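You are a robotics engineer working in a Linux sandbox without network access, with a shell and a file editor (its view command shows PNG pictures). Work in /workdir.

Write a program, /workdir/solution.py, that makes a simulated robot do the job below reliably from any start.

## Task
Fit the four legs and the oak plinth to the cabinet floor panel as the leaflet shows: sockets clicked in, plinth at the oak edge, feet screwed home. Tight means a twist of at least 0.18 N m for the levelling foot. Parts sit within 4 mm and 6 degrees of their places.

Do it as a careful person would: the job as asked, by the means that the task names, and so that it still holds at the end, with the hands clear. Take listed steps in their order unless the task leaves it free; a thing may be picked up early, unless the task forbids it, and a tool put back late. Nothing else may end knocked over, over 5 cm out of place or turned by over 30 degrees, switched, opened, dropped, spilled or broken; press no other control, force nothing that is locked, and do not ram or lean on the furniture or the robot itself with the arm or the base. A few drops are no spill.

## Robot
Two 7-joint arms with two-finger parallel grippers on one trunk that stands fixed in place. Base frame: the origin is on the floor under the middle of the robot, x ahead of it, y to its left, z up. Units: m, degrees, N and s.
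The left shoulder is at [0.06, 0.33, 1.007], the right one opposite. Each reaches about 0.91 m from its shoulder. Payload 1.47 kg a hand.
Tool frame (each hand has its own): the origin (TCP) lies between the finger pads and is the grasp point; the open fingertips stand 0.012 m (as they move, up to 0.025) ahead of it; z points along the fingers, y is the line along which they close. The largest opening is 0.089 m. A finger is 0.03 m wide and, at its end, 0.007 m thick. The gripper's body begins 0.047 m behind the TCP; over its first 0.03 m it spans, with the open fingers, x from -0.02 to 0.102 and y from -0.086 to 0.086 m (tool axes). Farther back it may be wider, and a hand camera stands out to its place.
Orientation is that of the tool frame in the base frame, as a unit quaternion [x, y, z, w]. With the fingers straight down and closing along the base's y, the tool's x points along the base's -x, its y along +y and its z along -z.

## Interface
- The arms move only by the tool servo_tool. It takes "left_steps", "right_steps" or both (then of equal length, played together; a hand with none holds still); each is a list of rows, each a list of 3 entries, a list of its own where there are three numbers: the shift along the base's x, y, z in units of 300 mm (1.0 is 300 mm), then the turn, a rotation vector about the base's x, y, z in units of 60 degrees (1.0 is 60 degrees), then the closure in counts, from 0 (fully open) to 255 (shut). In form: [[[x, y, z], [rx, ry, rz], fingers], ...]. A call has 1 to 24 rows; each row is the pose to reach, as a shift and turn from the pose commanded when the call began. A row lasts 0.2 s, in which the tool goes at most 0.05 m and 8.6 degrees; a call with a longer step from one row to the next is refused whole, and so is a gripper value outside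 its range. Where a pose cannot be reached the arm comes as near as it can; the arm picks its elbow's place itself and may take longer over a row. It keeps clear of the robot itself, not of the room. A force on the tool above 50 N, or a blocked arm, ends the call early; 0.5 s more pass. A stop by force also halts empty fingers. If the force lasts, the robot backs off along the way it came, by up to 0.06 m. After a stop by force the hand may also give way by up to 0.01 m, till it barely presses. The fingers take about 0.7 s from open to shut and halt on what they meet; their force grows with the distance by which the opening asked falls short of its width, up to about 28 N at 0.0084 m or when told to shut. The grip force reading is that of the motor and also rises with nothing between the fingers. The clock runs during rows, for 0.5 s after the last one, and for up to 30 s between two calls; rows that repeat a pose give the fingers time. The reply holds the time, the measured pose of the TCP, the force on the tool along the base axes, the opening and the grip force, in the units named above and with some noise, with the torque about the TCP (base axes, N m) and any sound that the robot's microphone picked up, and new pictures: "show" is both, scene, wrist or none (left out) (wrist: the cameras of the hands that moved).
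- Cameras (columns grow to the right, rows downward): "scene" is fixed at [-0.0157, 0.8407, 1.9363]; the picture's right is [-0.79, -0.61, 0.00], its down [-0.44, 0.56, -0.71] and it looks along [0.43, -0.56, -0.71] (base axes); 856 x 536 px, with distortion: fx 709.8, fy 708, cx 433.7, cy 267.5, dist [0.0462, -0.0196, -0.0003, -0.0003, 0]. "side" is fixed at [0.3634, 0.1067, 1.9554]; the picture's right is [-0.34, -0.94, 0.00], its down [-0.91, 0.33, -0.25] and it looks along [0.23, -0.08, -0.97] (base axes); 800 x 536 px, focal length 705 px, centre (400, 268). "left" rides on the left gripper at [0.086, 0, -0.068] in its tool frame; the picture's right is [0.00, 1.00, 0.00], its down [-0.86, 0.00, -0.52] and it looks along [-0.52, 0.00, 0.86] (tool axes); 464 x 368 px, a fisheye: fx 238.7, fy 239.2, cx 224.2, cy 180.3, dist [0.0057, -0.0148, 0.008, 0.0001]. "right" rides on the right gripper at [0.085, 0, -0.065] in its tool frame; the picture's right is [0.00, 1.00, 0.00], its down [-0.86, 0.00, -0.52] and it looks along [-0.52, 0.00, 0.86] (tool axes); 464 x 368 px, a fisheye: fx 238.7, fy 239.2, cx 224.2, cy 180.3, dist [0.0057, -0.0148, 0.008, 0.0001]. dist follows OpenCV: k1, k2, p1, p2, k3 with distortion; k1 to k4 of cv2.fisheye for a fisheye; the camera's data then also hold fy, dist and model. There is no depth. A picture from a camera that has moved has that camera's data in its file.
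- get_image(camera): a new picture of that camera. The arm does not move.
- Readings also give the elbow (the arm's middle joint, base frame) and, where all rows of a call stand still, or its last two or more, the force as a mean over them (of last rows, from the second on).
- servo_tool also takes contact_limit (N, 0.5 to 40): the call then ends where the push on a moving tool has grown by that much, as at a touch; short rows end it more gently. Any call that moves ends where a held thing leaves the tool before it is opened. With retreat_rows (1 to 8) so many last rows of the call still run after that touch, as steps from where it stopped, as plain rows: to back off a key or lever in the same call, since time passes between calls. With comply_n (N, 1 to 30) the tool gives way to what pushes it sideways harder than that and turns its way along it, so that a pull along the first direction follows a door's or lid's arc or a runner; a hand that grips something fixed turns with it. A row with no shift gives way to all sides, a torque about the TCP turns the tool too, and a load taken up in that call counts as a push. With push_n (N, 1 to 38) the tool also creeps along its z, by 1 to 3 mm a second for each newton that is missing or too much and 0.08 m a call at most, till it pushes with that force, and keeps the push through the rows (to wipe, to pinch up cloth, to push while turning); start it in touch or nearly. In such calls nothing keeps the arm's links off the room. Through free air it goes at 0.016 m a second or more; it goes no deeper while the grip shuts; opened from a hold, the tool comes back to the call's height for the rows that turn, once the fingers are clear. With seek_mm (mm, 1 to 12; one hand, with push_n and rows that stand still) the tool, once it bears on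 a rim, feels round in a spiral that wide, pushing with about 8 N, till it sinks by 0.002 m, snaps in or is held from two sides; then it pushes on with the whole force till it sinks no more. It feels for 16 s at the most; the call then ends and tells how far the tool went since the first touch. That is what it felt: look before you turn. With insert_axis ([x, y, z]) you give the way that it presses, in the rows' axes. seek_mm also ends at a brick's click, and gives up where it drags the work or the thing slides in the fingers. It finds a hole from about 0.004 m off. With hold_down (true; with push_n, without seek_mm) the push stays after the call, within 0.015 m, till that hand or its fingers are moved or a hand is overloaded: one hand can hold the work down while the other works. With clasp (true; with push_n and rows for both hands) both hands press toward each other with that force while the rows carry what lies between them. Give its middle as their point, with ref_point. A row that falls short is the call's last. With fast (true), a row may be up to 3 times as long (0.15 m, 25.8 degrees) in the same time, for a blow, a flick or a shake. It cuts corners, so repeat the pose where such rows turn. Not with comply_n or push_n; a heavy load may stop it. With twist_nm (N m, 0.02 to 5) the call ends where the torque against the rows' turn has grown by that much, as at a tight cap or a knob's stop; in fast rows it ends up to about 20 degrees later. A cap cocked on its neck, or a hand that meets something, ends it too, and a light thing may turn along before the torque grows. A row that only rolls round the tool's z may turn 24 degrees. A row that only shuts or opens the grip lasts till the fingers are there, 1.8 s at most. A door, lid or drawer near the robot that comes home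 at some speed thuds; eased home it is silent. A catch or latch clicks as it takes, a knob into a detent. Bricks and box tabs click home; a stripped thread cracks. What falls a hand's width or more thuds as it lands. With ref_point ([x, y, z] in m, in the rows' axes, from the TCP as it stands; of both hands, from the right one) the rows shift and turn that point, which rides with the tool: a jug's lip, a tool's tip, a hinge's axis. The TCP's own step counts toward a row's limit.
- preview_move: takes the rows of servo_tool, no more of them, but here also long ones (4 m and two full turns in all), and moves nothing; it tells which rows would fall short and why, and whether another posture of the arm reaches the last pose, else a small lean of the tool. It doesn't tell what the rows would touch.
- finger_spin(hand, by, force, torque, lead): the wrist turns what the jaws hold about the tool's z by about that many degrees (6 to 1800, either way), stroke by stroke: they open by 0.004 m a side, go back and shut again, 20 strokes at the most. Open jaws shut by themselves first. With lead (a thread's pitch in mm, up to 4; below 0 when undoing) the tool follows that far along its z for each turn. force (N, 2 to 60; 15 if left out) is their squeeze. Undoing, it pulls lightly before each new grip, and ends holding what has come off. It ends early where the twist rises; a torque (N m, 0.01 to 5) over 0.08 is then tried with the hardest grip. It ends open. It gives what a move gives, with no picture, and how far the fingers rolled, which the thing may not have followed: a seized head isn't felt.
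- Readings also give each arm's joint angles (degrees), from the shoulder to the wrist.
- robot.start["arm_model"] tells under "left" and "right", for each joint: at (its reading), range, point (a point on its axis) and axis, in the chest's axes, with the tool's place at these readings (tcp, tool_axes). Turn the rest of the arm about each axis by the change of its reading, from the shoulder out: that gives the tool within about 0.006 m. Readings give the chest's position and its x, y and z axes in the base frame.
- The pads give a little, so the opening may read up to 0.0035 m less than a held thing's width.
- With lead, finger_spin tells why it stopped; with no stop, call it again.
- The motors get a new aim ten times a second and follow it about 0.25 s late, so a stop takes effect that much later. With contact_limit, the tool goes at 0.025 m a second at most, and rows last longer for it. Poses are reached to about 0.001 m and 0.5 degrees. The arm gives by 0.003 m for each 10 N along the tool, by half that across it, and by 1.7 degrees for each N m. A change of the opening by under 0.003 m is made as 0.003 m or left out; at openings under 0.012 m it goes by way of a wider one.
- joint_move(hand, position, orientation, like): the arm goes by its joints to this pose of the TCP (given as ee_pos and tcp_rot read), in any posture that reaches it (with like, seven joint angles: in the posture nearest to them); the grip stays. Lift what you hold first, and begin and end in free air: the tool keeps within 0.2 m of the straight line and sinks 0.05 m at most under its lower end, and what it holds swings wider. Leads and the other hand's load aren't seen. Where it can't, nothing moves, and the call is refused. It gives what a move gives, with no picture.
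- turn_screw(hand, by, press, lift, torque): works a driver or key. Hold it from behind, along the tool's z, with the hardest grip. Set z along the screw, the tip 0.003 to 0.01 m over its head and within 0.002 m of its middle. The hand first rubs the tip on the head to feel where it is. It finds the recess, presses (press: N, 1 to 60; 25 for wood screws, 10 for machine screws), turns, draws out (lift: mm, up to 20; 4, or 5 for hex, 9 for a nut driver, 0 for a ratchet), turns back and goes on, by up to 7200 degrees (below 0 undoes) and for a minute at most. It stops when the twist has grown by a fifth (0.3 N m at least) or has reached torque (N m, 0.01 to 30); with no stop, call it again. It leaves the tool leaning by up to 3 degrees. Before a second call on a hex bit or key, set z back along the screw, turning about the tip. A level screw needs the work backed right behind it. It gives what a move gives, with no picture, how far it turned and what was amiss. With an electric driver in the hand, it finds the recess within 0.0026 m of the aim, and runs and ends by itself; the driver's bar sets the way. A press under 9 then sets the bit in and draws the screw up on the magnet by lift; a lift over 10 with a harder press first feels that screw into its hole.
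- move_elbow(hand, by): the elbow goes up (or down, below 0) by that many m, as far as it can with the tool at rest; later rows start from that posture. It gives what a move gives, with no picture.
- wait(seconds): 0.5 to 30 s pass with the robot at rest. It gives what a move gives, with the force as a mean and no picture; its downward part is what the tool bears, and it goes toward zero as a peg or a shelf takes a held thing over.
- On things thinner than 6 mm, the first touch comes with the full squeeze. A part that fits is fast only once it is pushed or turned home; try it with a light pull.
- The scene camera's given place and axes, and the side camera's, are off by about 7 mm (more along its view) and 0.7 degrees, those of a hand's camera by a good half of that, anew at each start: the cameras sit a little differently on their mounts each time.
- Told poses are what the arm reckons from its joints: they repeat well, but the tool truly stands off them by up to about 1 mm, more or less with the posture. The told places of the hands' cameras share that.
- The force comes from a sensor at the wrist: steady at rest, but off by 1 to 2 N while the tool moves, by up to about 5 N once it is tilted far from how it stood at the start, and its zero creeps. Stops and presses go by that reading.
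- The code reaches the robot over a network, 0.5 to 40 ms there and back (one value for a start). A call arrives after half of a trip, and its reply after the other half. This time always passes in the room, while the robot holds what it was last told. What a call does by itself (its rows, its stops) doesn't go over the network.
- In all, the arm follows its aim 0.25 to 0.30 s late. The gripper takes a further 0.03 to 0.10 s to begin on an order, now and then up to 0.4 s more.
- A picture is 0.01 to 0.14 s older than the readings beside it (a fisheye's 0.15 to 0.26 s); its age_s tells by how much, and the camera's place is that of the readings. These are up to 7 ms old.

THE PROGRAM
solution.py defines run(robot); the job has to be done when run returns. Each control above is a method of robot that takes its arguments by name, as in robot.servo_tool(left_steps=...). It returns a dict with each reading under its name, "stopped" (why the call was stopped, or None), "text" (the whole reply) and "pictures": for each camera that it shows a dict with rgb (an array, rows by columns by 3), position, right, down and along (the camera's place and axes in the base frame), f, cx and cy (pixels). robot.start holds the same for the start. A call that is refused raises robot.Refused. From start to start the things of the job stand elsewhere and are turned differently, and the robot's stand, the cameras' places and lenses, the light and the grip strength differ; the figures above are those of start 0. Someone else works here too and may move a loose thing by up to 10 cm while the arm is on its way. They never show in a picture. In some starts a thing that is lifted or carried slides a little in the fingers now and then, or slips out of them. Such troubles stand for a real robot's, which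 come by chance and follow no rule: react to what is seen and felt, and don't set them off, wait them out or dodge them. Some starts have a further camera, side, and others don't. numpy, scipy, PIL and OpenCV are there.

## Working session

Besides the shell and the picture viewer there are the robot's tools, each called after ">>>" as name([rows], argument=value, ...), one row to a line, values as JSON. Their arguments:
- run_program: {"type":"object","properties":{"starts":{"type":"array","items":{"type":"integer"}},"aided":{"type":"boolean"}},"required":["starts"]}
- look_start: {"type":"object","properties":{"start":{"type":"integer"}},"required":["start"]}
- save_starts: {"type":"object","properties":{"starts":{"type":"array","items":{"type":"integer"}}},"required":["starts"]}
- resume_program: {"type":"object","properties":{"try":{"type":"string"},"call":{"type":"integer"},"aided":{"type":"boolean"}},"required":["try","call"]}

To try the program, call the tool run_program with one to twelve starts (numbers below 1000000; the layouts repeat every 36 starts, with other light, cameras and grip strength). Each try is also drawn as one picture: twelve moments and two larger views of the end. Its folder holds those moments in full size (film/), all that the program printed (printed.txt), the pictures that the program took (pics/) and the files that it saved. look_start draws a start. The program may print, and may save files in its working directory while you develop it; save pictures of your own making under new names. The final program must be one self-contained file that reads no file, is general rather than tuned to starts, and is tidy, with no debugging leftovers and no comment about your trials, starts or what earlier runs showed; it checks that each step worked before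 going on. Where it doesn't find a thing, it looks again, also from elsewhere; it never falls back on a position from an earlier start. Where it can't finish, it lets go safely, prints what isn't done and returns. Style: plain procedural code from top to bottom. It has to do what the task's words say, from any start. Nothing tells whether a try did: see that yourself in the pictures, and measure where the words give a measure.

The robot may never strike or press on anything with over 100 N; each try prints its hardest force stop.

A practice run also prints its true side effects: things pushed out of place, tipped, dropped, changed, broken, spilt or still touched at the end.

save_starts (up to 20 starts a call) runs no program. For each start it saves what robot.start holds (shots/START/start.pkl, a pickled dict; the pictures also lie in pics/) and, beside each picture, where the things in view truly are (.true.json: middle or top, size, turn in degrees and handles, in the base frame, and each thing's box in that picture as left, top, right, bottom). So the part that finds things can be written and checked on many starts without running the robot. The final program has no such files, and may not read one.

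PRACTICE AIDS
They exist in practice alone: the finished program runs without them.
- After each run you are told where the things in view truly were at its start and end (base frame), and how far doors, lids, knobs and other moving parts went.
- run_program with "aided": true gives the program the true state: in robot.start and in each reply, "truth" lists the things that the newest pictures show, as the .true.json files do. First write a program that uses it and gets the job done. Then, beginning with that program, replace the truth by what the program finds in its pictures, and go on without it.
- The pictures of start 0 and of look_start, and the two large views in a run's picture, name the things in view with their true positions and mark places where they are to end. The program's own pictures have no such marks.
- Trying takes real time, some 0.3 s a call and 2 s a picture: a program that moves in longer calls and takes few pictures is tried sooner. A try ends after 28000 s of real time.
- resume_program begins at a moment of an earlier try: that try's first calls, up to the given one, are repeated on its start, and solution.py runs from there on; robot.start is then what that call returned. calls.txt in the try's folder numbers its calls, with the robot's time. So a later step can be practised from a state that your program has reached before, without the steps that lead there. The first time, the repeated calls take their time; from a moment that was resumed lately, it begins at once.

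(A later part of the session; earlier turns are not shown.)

>>> run_program(starts=[140,141,142,143,144,145,146,147,148,149])

```text
start 140: the program ran to its end; ended at 852 s after 452 calls; force stops 0; side effects: none; picture: runs/029_start140/film.png
truly, at the start (base frame, m): cabinet floor panel middle [0.699, -0.081, 0.749], turned -78.0 degrees; leg tube middle [0.567, 0.161, 0.787], turned -84.0 degrees; leg tube middle [0.567, 0.226, 0.787], turned -83.0 degrees; leg tube middle [0.558, 0.297, 0.787], turned -111.0 degrees; leg tube middle [0.615, 0.388, 0.787], turned -58.0 degrees; oak plinth middle [0.715, -0.419, 0.788], turned 0.0 degrees; leg socket middle [0.682, 0.283, 0.766], turned -90.0 degrees; levelling foot middle [0.583, -0.336, 0.757], turned -98.0 degrees; leg socket middle [0.682, 0.197, 0.766], turned -90.0 degrees; levelling foot middle [0.664, -0.309, 0.757], turned -77.0 degrees; leg socket middle [0.768, 0.283, 0.766], turned -90.0 degrees; levelling foot middle [0.757, -0.326, 0.757], turned -93.0 degrees; leg socket middle [0.768, 0.197, 0.766], turned -90.0 degrees; levelling foot middle [0.895, -0.304, 0.757], turned -99.0 degrees
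truly, at the end (base frame, m): cabinet floor panel middle [0.631, -0.017, 0.749], turned -90.0 degrees; leg tube middle [0.694, -0.113, 0.811], turned 151.0 degrees; leg tube middle [0.57, -0.112, 0.811], turned 128.0 degrees; leg tube middle [0.695, 0.078, 0.811], turned 134.0 degrees; leg tube middle [0.57, 0.078, 0.811], turned 159.0 degrees; oak plinth middle [0.555, -0.017, 0.798], turned -90.0 degrees; leg socket middle [0.571, 0.078, 0.766], turned -131.0 degrees; levelling foot middle [0.694, -0.113, 0.86], turned -163.0 degrees; leg socket middle [0.695, -0.112, 0.766], turned -149.0 degrees; levelling foot middle [0.57, 0.078, 0.86], turned -134.0 degrees; leg socket middle [0.571, -0.112, 0.766], turned -140.0 degrees; levelling foot middle [0.57, -0.112, 0.86], turned -164.0 degrees; leg socket middle [0.695, 0.078, 0.766], turned -116.0 degrees; levelling foot middle [0.695, 0.078, 0.86], turned -173.0 degrees
Foot 1 is tight at 0.51 N m.
Foot 3 is tight at 0.51 N m.
Foot 2 is tight at 0.63 N m.
Foot 4 is tight at 0.50 N m.
All four legs and the plinth are fitted.

start 141: the program ran to its end; ended at 821 s after 449 calls; force stops 0; side effects: none; picture: runs/029_start141/film.png
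truly, at the start (base frame, m): cabinet floor panel middle [0.72, -0.079, 0.749], turned -88.0 degrees; leg tube middle [0.721, 0.111, 0.787], turned -117.0 degrees; leg tube middle [0.585, 0.123, 0.787], turned -55.0 degrees; leg tube middle [0.586, 0.26, 0.787], turned -110.0 degrees; leg tube middle [0.711, 0.362, 0.787], turned -82.0 degrees; oak plinth middle [0.715, -0.419, 0.788], turned 0.0 degrees; leg socket middle [0.682, 0.283, 0.766], turned -90.0 degrees; levelling foot middle [0.578, -0.332, 0.757], turned -88.0 degrees; leg socket middle [0.682, 0.197, 0.766], turned -90.0 degrees; levelling foot middle [0.674, -0.309, 0.757], turned -85.0 degrees; leg socket middle [0.768, 0.283, 0.766], turned -90.0 degrees; levelling foot middle [0.751, -0.298, 0.757], turned -86.0 degrees; leg socket middle [0.768, 0.197, 0.766], turned -90.0 degrees; levelling foot middle [0.831, -0.337, 0.757], turned -76.0 degrees
truly, at the end (base frame, m): cabinet floor panel middle [0.631, -0.016, 0.749], turned -90.0 degrees; leg tube middle [0.695, 0.078, 0.811], turned 151.0 degrees; leg tube middle [0.57, -0.111, 0.811], turned -167.0 degrees; leg tube middle [0.694, -0.111, 0.811], turned 124.0 degrees; leg tube middle [0.571, 0.079, 0.811], turned 156.0 degrees; oak plinth middle [0.556, -0.016, 0.798], turned -90.0 degrees; leg socket middle [0.572, 0.079, 0.766], turned -136.0 degrees; levelling foot middle [0.571, 0.079, 0.86], turned -131.0 degrees; leg socket middle [0.695, -0.111, 0.766], turned -110.0 degrees; levelling foot middle [0.57, -0.111, 0.86], turned -140.0 degrees; leg socket middle [0.571, -0.111, 0.766], turned -119.0 degrees; levelling foot middle [0.694, -0.111, 0.86], turned -152.0 degrees; leg socket middle [0.696, 0.079, 0.766], turned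 -95.0 degrees; levelling foot middle [0.695, 0.078, 0.86], turned -124.0 degrees
Foot 1 is tight at 0.33 N m.
Foot 3 is tight at 0.37 N m.
Foot 2 is tight at 0.33 N m.
Foot 4 is tight at 0.34 N m.
All four legs and the plinth are fitted.

start 142: the program ran to its end; ended at 853 s after 446 calls; force stops 0; side effects: none; picture: runs/029_start142/film.png
truly, at the start (base frame, m): cabinet floor panel middle [0.709, -0.075, 0.749], turned -91.0 degrees; leg tube middle [0.614, 0.112, 0.787], turned -107.0 degrees; leg tube middle [0.59, 0.177, 0.787], turned -113.0 degrees; leg tube middle [0.56, 0.303, 0.787], turned -90.0 degrees; leg tube middle [0.653, 0.365, 0.787], turned -87.0 degrees; oak plinth middle [0.715, -0.419, 0.788], turned 0.0 degrees; leg socket middle [0.682, 0.283, 0.766], turned -90.0 degrees; levelling foot middle [0.578, -0.305, 0.757], turned -64.0 degrees; leg socket middle [0.682, 0.197, 0.766], turned -90.0 degrees; levelling foot middle [0.677, -0.271, 0.757], turned -92.0 degrees; leg socket middle [0.768, 0.283, 0.766], turned -90.0 degrees; levelling foot middle [0.752, -0.325, 0.757], turned -82.0 degrees; leg socket middle [0.768, 0.197, 0.766], turned -90.0 degrees; levelling foot middle [0.834, -0.293, 0.757], turned -84.0 degrees
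truly, at the end (base frame, m): cabinet floor panel middle [0.631, -0.017, 0.749], turned -90.0 degrees; leg tube middle [0.696, -0.112, 0.811], turned 112.0 degrees; leg tube middle [0.572, -0.112, 0.811], turned 141.0 degrees; leg tube middle [0.695, 0.078, 0.811], turned 155.0 degrees; leg tube middle [0.572, 0.078, 0.811], turned 160.0 degrees; oak plinth middle [0.558, -0.017, 0.798], turned -90.0 degrees; leg socket middle [0.571, 0.078, 0.766], turned -103.0 degrees; levelling foot middle [0.572, -0.112, 0.86], turned -114.0 degrees; leg socket middle [0.695, -0.112, 0.766], turned -150.0 degrees; levelling foot middle [0.572, 0.078, 0.86], turned -130.0 degrees; leg socket middle [0.695, 0.078, 0.766], turned -110.0 degrees; levelling foot middle [0.696, -0.112, 0.86], turned -158.0 degrees; leg socket middle [0.571, -0.112, 0.766], turned -120.0 degrees; levelling foot middle [0.695, 0.078, 0.86], turned -133.0 degrees
Foot 1 is tight at 0.34 N m.
Foot 3 is tight at 0.35 N m.
Foot 2 is tight at 0.33 N m.
Foot 4 is tight at 0.40 N m.
All four legs and the plinth are fitted.

start 143: the program ran to its end; ended at 834 s after 453 calls; force stops 0; side effects: none; picture: runs/029_start143/film.png
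truly, at the start (base frame, m): cabinet floor panel middle [0.698, -0.09, 0.749], turned -85.0 degrees; leg tube middle [0.563, 0.124, 0.787], turned -91.0 degrees; leg tube middle [0.56, 0.231, 0.787], turned -113.0 degrees; leg tube middle [0.571, 0.179, 0.787], turned -82.0 degrees; leg tube middle [0.615, 0.347, 0.787], turned -100.0 degrees; oak plinth middle [0.715, -0.419, 0.788], turned 0.0 degrees; leg socket middle [0.682, 0.283, 0.766], turned -90.0 degrees; levelling foot middle [0.593, -0.327, 0.757], turned -96.0 degrees; leg socket middle [0.682, 0.197, 0.766], turned -90.0 degrees; levelling foot middle [0.677, -0.308, 0.757], turned -94.0 degrees; leg socket middle [0.768, 0.283, 0.766], turned -90.0 degrees; levelling foot middle [0.752, -0.3, 0.757], turned -90.0 degrees; leg socket middle [0.768, 0.197, 0.766], turned -90.0 degrees; levelling foot middle [0.869, -0.299, 0.757], turned -97.0 degrees
truly, at the end (base frame, m): cabinet floor panel middle [0.633, -0.018, 0.749], turned -90.0 degrees; leg tube middle [0.571, -0.113, 0.811], turned 139.0 degrees; leg tube middle [0.697, 0.077, 0.811], turned 120.0 degrees; leg tube middle [0.697, -0.114, 0.811], turned 109.0 degrees; leg tube middle [0.573, 0.078, 0.811], turned 131.0 degrees; oak plinth middle [0.558, -0.018, 0.798], turned -90.0 degrees; leg socket middle [0.573, 0.077, 0.766], turned -124.0 degrees; levelling foot middle [0.571, -0.113, 0.86], turned -159.0 degrees; leg socket middle [0.696, -0.113, 0.766], turned -154.0 degrees; levelling foot middle [0.573, 0.078, 0.86], turned -151.0 degrees; leg socket middle [0.697, 0.077, 0.766], turned -118.0 degrees; levelling foot middle [0.697, -0.114, 0.86], turned -165.0 degrees; leg socket middle [0.572, -0.113, 0.766], turned -127.0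 degrees; levelling foot middle [0.697, 0.077, 0.86], turned -166.0 degrees
Foot 1 is tight at 0.57 N m.
Foot 3 is tight at 0.45 N m.
Foot 2 is tight at 0.35 N m.
Foot 4 is tight at 0.36 N m.
All four legs and the plinth are fitted.

start 144: the program ran to its end; ended at 909 s after 505 calls; force stops 0; side effects: none; picture: runs/029_start144/film.png
truly, at the start (base frame, m): cabinet floor panel middle [0.721, -0.051, 0.749], turned -90.0 degrees; leg tube middle [0.552, 0.027, 0.787], turned -110.0 degrees; leg tube middle [0.584, 0.162, 0.787], turned -93.0 degrees; leg tube middle [0.601, 0.239, 0.787], turned -71.0 degrees; leg tube middle [0.726, 0.404, 0.787], turned -104.0 degrees; oak plinth middle [0.715, -0.419, 0.788], turned 0.0 degrees; leg socket middle [0.682, 0.283, 0.766], turned -90.0 degrees; levelling foot middle [0.589, -0.277, 0.757], turned -69.0 degrees; leg socket middle [0.682, 0.197, 0.766], turned -90.0 degrees; levelling foot middle [0.673, -0.27, 0.757], turned -103.0 degrees; leg socket middle [0.768, 0.283, 0.766], turned -90.0 degrees; levelling foot middle [0.766, -0.262, 0.757], turned -87.0 degrees; leg socket middle [0.768, 0.197, 0.766], turned -90.0 degrees; levelling foot middle [0.874, -0.288, 0.757], turned -106.0 degrees
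truly, at the end (base frame, m): cabinet floor panel middle [0.633, -0.016, 0.749], turned -90.0 degrees; leg tube middle [0.572, -0.111, 0.811], turned 131.0 degrees; leg tube middle [0.697, -0.112, 0.811], turned 144.0 degrees; leg tube middle [0.573, 0.079, 0.811], turned -128.0 degrees; leg tube middle [0.697, 0.079, 0.811], turned 134.0 degrees; oak plinth middle [0.558, -0.017, 0.798], turned -90.0 degrees; leg socket middle [0.573, 0.079, 0.766], turned -115.0 degrees; levelling foot middle [0.697, -0.112, 0.86], turned -165.0 degrees; leg socket middle [0.696, -0.111, 0.766], turned -136.0 degrees; levelling foot middle [0.572, -0.111, 0.86], turned 176.0 degrees; leg socket middle [0.697, 0.079, 0.766], turned -109.0 degrees; levelling foot middle [0.573, 0.079, 0.86], turned -130.0 degrees; leg socket middle [0.572, -0.111, 0.766], turned -118.0 degrees; levelling foot middle [0.697, 0.079, 0.86], turned -164.0 degrees
the foot slipped out of the right hand; looking again
Foot 1 is tight at 0.36 N m.
Foot 3 is tight at 0.36 N m.
Foot 2 is tight at 0.51 N m.
Foot 4 is tight at 0.53 N m.
All four legs and the plinth are fitted.

start 145: the program ran to its end; ended at 827 s after 446 calls; force stops 0; side effects: none; picture: runs/029_start145/film.png
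truly, at the start (base frame, m): cabinet floor panel middle [0.663, -0.058, 0.749], turned -88.0 degrees; leg tube middle [0.583, 0.151, 0.787], turned -110.0 degrees; leg tube middle [0.545, 0.224, 0.787], turned -98.0 degrees; leg tube middle [0.587, 0.288, 0.787], turned -75.0 degrees; leg tube middle [0.669, 0.374, 0.787], turned -106.0 degrees; oak plinth middle [0.715, -0.419, 0.788], turned 0.0 degrees; leg socket middle [0.682, 0.283, 0.766], turned -90.0 degrees; levelling foot middle [0.593, -0.287, 0.757], turned -89.0 degrees; leg socket middle [0.682, 0.197, 0.766], turned -90.0 degrees; levelling foot middle [0.672, -0.263, 0.757], turned -116.0 degrees; leg socket middle [0.768, 0.283, 0.766], turned -90.0 degrees; levelling foot middle [0.756, -0.289, 0.757], turned -93.0 degrees; leg socket middle [0.768, 0.197, 0.766], turned -90.0 degrees; levelling foot middle [0.834, -0.293, 0.757], turned -104.0 degrees
truly, at the end (base frame, m): cabinet floor panel middle [0.631, -0.017, 0.749], turned -91.0 degrees; leg tube middle [0.694, -0.112, 0.811], turned 151.0 degrees; leg tube middle [0.696, 0.078, 0.811], turned 168.0 degrees; leg tube middle [0.572, 0.079, 0.811], turned 168.0 degrees; leg tube middle [0.57, -0.111, 0.811], turned 129.0 degrees; oak plinth middle [0.556, -0.016, 0.798], turned -91.0 degrees; leg socket middle [0.572, 0.079, 0.766], turned -94.0 degrees; levelling foot middle [0.572, 0.079, 0.86], turned -135.0 degrees; leg socket middle [0.694, -0.112, 0.766], turned -178.0 degrees; levelling foot middle [0.694, -0.112, 0.86], turned -168.0 degrees; leg socket middle [0.696, 0.078, 0.766], turned -113.0 degrees; levelling foot middle [0.57, -0.111, 0.86], turned -153.0 degrees; leg socket middle [0.57, -0.111, 0.766], turned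 -124.0 degrees; levelling foot middle [0.696, 0.078, 0.86], turned -153.0 degrees
Foot 1 is tight at 0.34 N m.
Foot 3 is tight at 0.35 N m.
Foot 2 is tight at 0.56 N m.
Foot 4 is tight at 0.37 N m.
All four legs and the plinth are fitted.

start 146: the program ran to its end; ended at 825 s after 447 calls; force stops 0; side effects: none; picture: runs/029_start146/film.png
truly, at the start (base frame, m): cabinet floor panel middle [0.675, -0.076, 0.749], turned -100.0 degrees; leg tube middle [0.556, 0.133, 0.787], turned -83.0 degrees; leg tube middle [0.602, 0.214, 0.787], turned -78.0 degrees; leg tube middle [0.59, 0.288, 0.787], turned -117.0 degrees; leg tube middle [0.633, 0.351, 0.787], turned -72.0 degrees; oak plinth middle [0.715, -0.419, 0.788], turned 0.0 degrees; leg socket middle [0.682, 0.283, 0.766], turned -90.0 degrees; levelling foot middle [0.584, -0.303, 0.757], turned -83.0 degrees; leg socket middle [0.682, 0.197, 0.766], turned -90.0 degrees; levelling foot middle [0.682, -0.295, 0.757], turned -89.0 degrees; leg socket middle [0.768, 0.283, 0.766], turned -90.0 degrees; levelling foot middle [0.758, -0.322, 0.757], turned -83.0 degrees; leg socket middle [0.768, 0.197, 0.766], turned -90.0 degrees; levelling foot middle [0.836, -0.331, 0.757], turned -92.0 degrees
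truly, at the end (base frame, m): cabinet floor panel middle [0.631, -0.018, 0.749], turned -92.0 degrees; leg tube middle [0.692, -0.115, 0.811], turned 167.0 degrees; leg tube middle [0.698, 0.076, 0.811], turned 178.0 degrees; leg tube middle [0.574, 0.079, 0.811], turned 79.0 degrees; leg tube middle [0.568, -0.112, 0.811], turned 164.0 degrees; oak plinth middle [0.556, -0.016, 0.798], turned -92.0 degrees; leg socket middle [0.574, 0.079, 0.766], turned -107.0 degrees; levelling foot middle [0.574, 0.079, 0.86], turned -145.0 degrees; leg socket middle [0.569, -0.111, 0.766], turned -112.0 degrees; levelling foot middle [0.568, -0.112, 0.86], turned -160.0 degrees; leg socket middle [0.698, 0.075, 0.766], turned -105.0 degrees; levelling foot middle [0.692, -0.115, 0.86], turned -139.0 degrees; leg socket middle [0.693, -0.115, 0.766], turned -69.0 degrees; levelling foot middle [0.698, 0.076, 0.86], turned -152.0 degrees
Foot 1 is tight at 0.46 N m.
Foot 3 is tight at 0.58 N m.
Foot 2 is tight at 0.56 N m.
Foot 4 is tight at 0.34 N m.
All four legs and the plinth are fitted.

start 147: the program ran to its end; ended at 869 s after 470 calls; force stops 0; side effects: none; picture: runs/029_start147/film.png
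truly, at the start (base frame, m): cabinet floor panel middle [0.681, -0.072, 0.749], turned -85.0 degrees; leg tube middle [0.655, 0.129, 0.787], turned -122.0 degrees; leg tube middle [0.598, 0.136, 0.787], turned -111.0 degrees; leg tube middle [0.56, 0.19, 0.787], turned -94.0 degrees; leg tube middle [0.636, 0.403, 0.787], turned -65.0 degrees; oak plinth middle [0.715, -0.419, 0.788], turned 0.0 degrees; leg socket middle [0.682, 0.283, 0.766], turned -90.0 degrees; levelling foot middle [0.575, -0.317, 0.757], turned -90.0 degrees; leg socket middle [0.682, 0.197, 0.766], turned -90.0 degrees; levelling foot middle [0.658, -0.326, 0.757], turned -58.0 degrees; leg socket middle [0.768, 0.283, 0.766], turned -90.0 degrees; levelling foot middle [0.755, -0.322, 0.757], turned -67.0 degrees; leg socket middle [0.768, 0.197, 0.766], turned -90.0 degrees; levelling foot middle [0.876, -0.327, 0.757], turned -102.0 degrees
truly, at the end (base frame, m): cabinet floor panel middle [0.63, -0.018, 0.749], turned -92.0 degrees; leg tube middle [0.567, -0.112, 0.811], turned 68.0 degrees; leg tube middle [0.692, -0.115, 0.811], turned 129.0 degrees; leg tube middle [0.697, 0.075, 0.811], turned 165.0 degrees; leg tube middle [0.572, 0.077, 0.811], turned 176.0 degrees; oak plinth middle [0.554, -0.018, 0.798], turned -91.0 degrees; leg socket middle [0.573, 0.078, 0.766], turned -124.0 degrees; levelling foot middle [0.567, -0.112, 0.86], turned 147.0 degrees; leg socket middle [0.692, -0.115, 0.766], turned -60.0 degrees; levelling foot middle [0.692, -0.115, 0.86], turned -128.0 degrees; leg socket middle [0.568, -0.112, 0.766], turned -135.0 degrees; levelling foot middle [0.572, 0.077, 0.86], turned -105.0 degrees; leg socket middle [0.697, 0.075, 0.766], turned -110.0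 degrees; levelling foot middle [0.697, 0.075, 0.86], turned -169.0 degrees
the foot is not seen where it was; looking again
Foot 1 is tight at 0.56 N m.
Foot 3 is tight at 0.43 N m.
Foot 2 is tight at 0.41 N m.
Foot 4 is tight at 0.50 N m.
All four legs and the plinth are fitted.

start 148: the program ran to its end; ended at 845 s after 446 calls; force stops 0; side effects: none; picture: runs/029_start148/film.png
truly, at the start (base frame, m): cabinet floor panel middle [0.688, -0.077, 0.749], turned -101.0 degrees; leg tube middle [0.581, 0.141, 0.787], turned -109.0 degrees; leg tube middle [0.593, 0.228, 0.787], turned -112.0 degrees; leg tube middle [0.584, 0.293, 0.787], turned -70.0 degrees; leg tube middle [0.686, 0.378, 0.787], turned -82.0 degrees; oak plinth middle [0.715, -0.419, 0.788], turned 0.0 degrees; leg socket middle [0.682, 0.283, 0.766], turned -90.0 degrees; levelling foot middle [0.573, -0.336, 0.757], turned -108.0 degrees; leg socket middle [0.682, 0.197, 0.766], turned -90.0 degrees; levelling foot middle [0.658, -0.312, 0.757], turned -84.0 degrees; leg socket middle [0.768, 0.283, 0.766], turned -90.0 degrees; levelling foot middle [0.747, -0.31, 0.757], turned -82.0 degrees; leg socket middle [0.768, 0.197, 0.766], turned -90.0 degrees; levelling foot middle [0.845, -0.333, 0.757], turned -65.0 degrees
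truly, at the end (base frame, m): cabinet floor panel middle [0.631, -0.016, 0.749], turned -91.0 degrees; leg tube middle [0.694, -0.112, 0.811], turned 136.0 degrees; leg tube middle [0.696, 0.078, 0.811], turned 154.0 degrees; leg tube middle [0.572, 0.08, 0.811], turned -123.0 degrees; leg tube middle [0.57, -0.111, 0.811], turned 170.0 degrees; oak plinth middle [0.556, -0.016, 0.798], turned -91.0 degrees; leg socket middle [0.572, 0.079, 0.766], turned -105.0 degrees; levelling foot middle [0.57, -0.111, 0.86], turned -152.0 degrees; leg socket middle [0.694, -0.112, 0.766], turned 173.0 degrees; levelling foot middle [0.694, -0.112, 0.86], turned -161.0 degrees; leg socket middle [0.696, 0.078, 0.766], turned -100.0 degrees; levelling foot middle [0.572, 0.08, 0.86], turned -124.0 degrees; leg socket middle [0.57, -0.11, 0.766], turned -110.0 degrees; levelling foot middle [0.696, 0.078, 0.86], turned -115.0 degrees
Foot 1 is tight at 0.34 N m.
Foot 3 is tight at 0.36 N m.
Foot 2 is tight at 0.34 N m.
Foot 4 is tight at 0.40 N m.
All four legs and the plinth are fitted.

start 149: the program ran to its end; ended at 842 s after 454 calls; force stops 0; side effects: none; picture: runs/029_start149/film.png
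truly, at the start (base frame, m): cabinet floor panel middle [0.679, -0.089, 0.749], turned -92.0 degrees; leg tube middle [0.607, 0.143, 0.787], turned -80.0 degrees; leg tube middle [0.581, 0.225, 0.787], turned -124.0 degrees; leg tube middle [0.551, 0.293, 0.787], turned -117.0 degrees; leg tube middle [0.592, 0.373, 0.787], turned -84.0 degrees; oak plinth middle [0.715, -0.419, 0.788], turned 0.0 degrees; leg socket middle [0.682, 0.283, 0.766], turned -90.0 degrees; levelling foot middle [0.582, -0.294, 0.757], turned -81.0 degrees; leg socket middle [0.682, 0.197, 0.766], turned -90.0 degrees; levelling foot middle [0.677, -0.32, 0.757], turned -89.0 degrees; leg socket middle [0.768, 0.283, 0.766], turned -90.0 degrees; levelling foot middle [0.751, -0.331, 0.757], turned -91.0 degrees; leg socket middle [0.768, 0.197, 0.766], turned -90.0 degrees; levelling foot middle [0.887, -0.31, 0.757], turned -115.0 degrees
truly, at the end (base frame, m): cabinet floor panel middle [0.632, -0.017, 0.749], turned -91.0 degrees; leg tube middle [0.694, -0.113, 0.811], turned 169.0 degrees; leg tube middle [0.698, 0.077, 0.811], turned 134.0 degrees; leg tube middle [0.57, -0.111, 0.811], turned 125.0 degrees; leg tube middle [0.574, 0.079, 0.811], turned 160.0 degrees; oak plinth middle [0.558, -0.016, 0.798], turned -91.0 degrees; leg socket middle [0.57, -0.111, 0.766], turned -129.0 degrees; levelling foot middle [0.57, -0.111, 0.86], turned -142.0 degrees; leg socket middle [0.574, 0.079, 0.766], turned -107.0 degrees; levelling foot middle [0.574, 0.079, 0.86], turned -129.0 degrees; leg socket middle [0.694, -0.113, 0.766], turned -67.0 degrees; levelling foot middle [0.694, -0.113, 0.86], turned -157.0 degrees; leg socket middle [0.698, 0.077, 0.766], turned -104.0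 degrees; levelling foot middle [0.698, 0.077, 0.86], turned -134.0 degrees
Foot 1 is tight at 0.35 N m.
Foot 3 is tight at 0.35 N m.
Foot 2 is tight at 0.50 N m.
Foot 4 is tight at 0.58 N m.
All four legs and the plinth are fitted.
```

View /workdir/runs/029_start144/film.png

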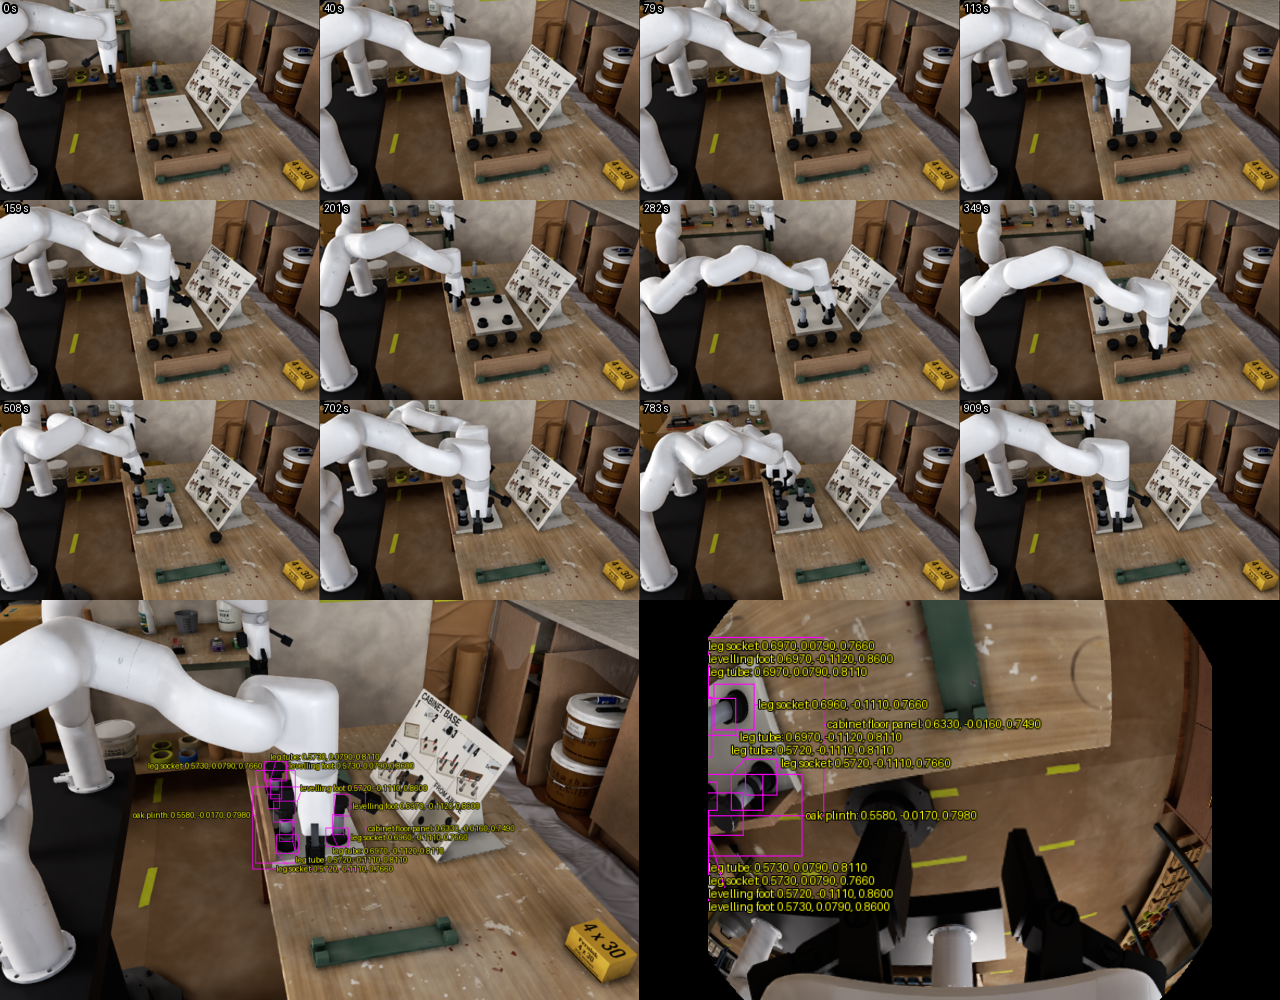

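```bash
cd /workdir && ls runs/029_start144 runs/029_start144/film && ls runs/029_start144/pics | wc -l && ls start0/pics && df -h . | tail -1
```

```text
runs/029_start144:
calls.txt
film
film.png
pics
printed.txt
solution.py

runs/029_start144/film:
00_0s.png
01_40s.png
02_79s.png
03_113s.png
04_159s.png
05_201s.png
06_282s.png
07_349s.png
08_508s.png
09_702s.png
10_783s.png
11_909s.png
138
000_left.json
000_left.png
000_right.json
000_right.png
000_scene.json
000_scene.png
000_side.json
000_side.png
/dev/vda        252G  6.9G   75G   9% /
```

```bash
cd /workdir && python3 - <<'EOF'
import cv2, glob, numpy as np, json
ims=[]
for s in (140,141,142,143,145,146,147,148,149):
    f=sorted(glob.glob(f'runs/029_start{s}/film/11_*.png'))[0]
    im=cv2.imread(f); ims.append(im)
print(ims[0].shape)
h,w=ims[0].shape[:2]
crop=[cv2.resize(im[int(.2*h):int(.85*h),int(.3*w):int(.85*w)],(440,325),interpolation=cv2.INTER_AREA) for im in ims]
cv2.imwrite('tmp/ends.png',np.vstack([np.hstack(crop[i:i+3]) for i in (0,3,6)]))
EOF
ls tmp/*.png | head -50; ls runs/029_start144/pics | tail -4
```

```text
(400, 640, 3)
tmp/a.png
tmp/b.png
tmp/c.png
tmp/ends.png
tmp/m.png
tmp/m_scene0.png
tmp/m_scene1.png
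tmp/m_scene2.png
tmp/m_side0.png
tmp/m_side1.png
tmp/m_side2.png
tmp/s.png
461_left.json
461_left.png
474_left.json
474_left.png
```

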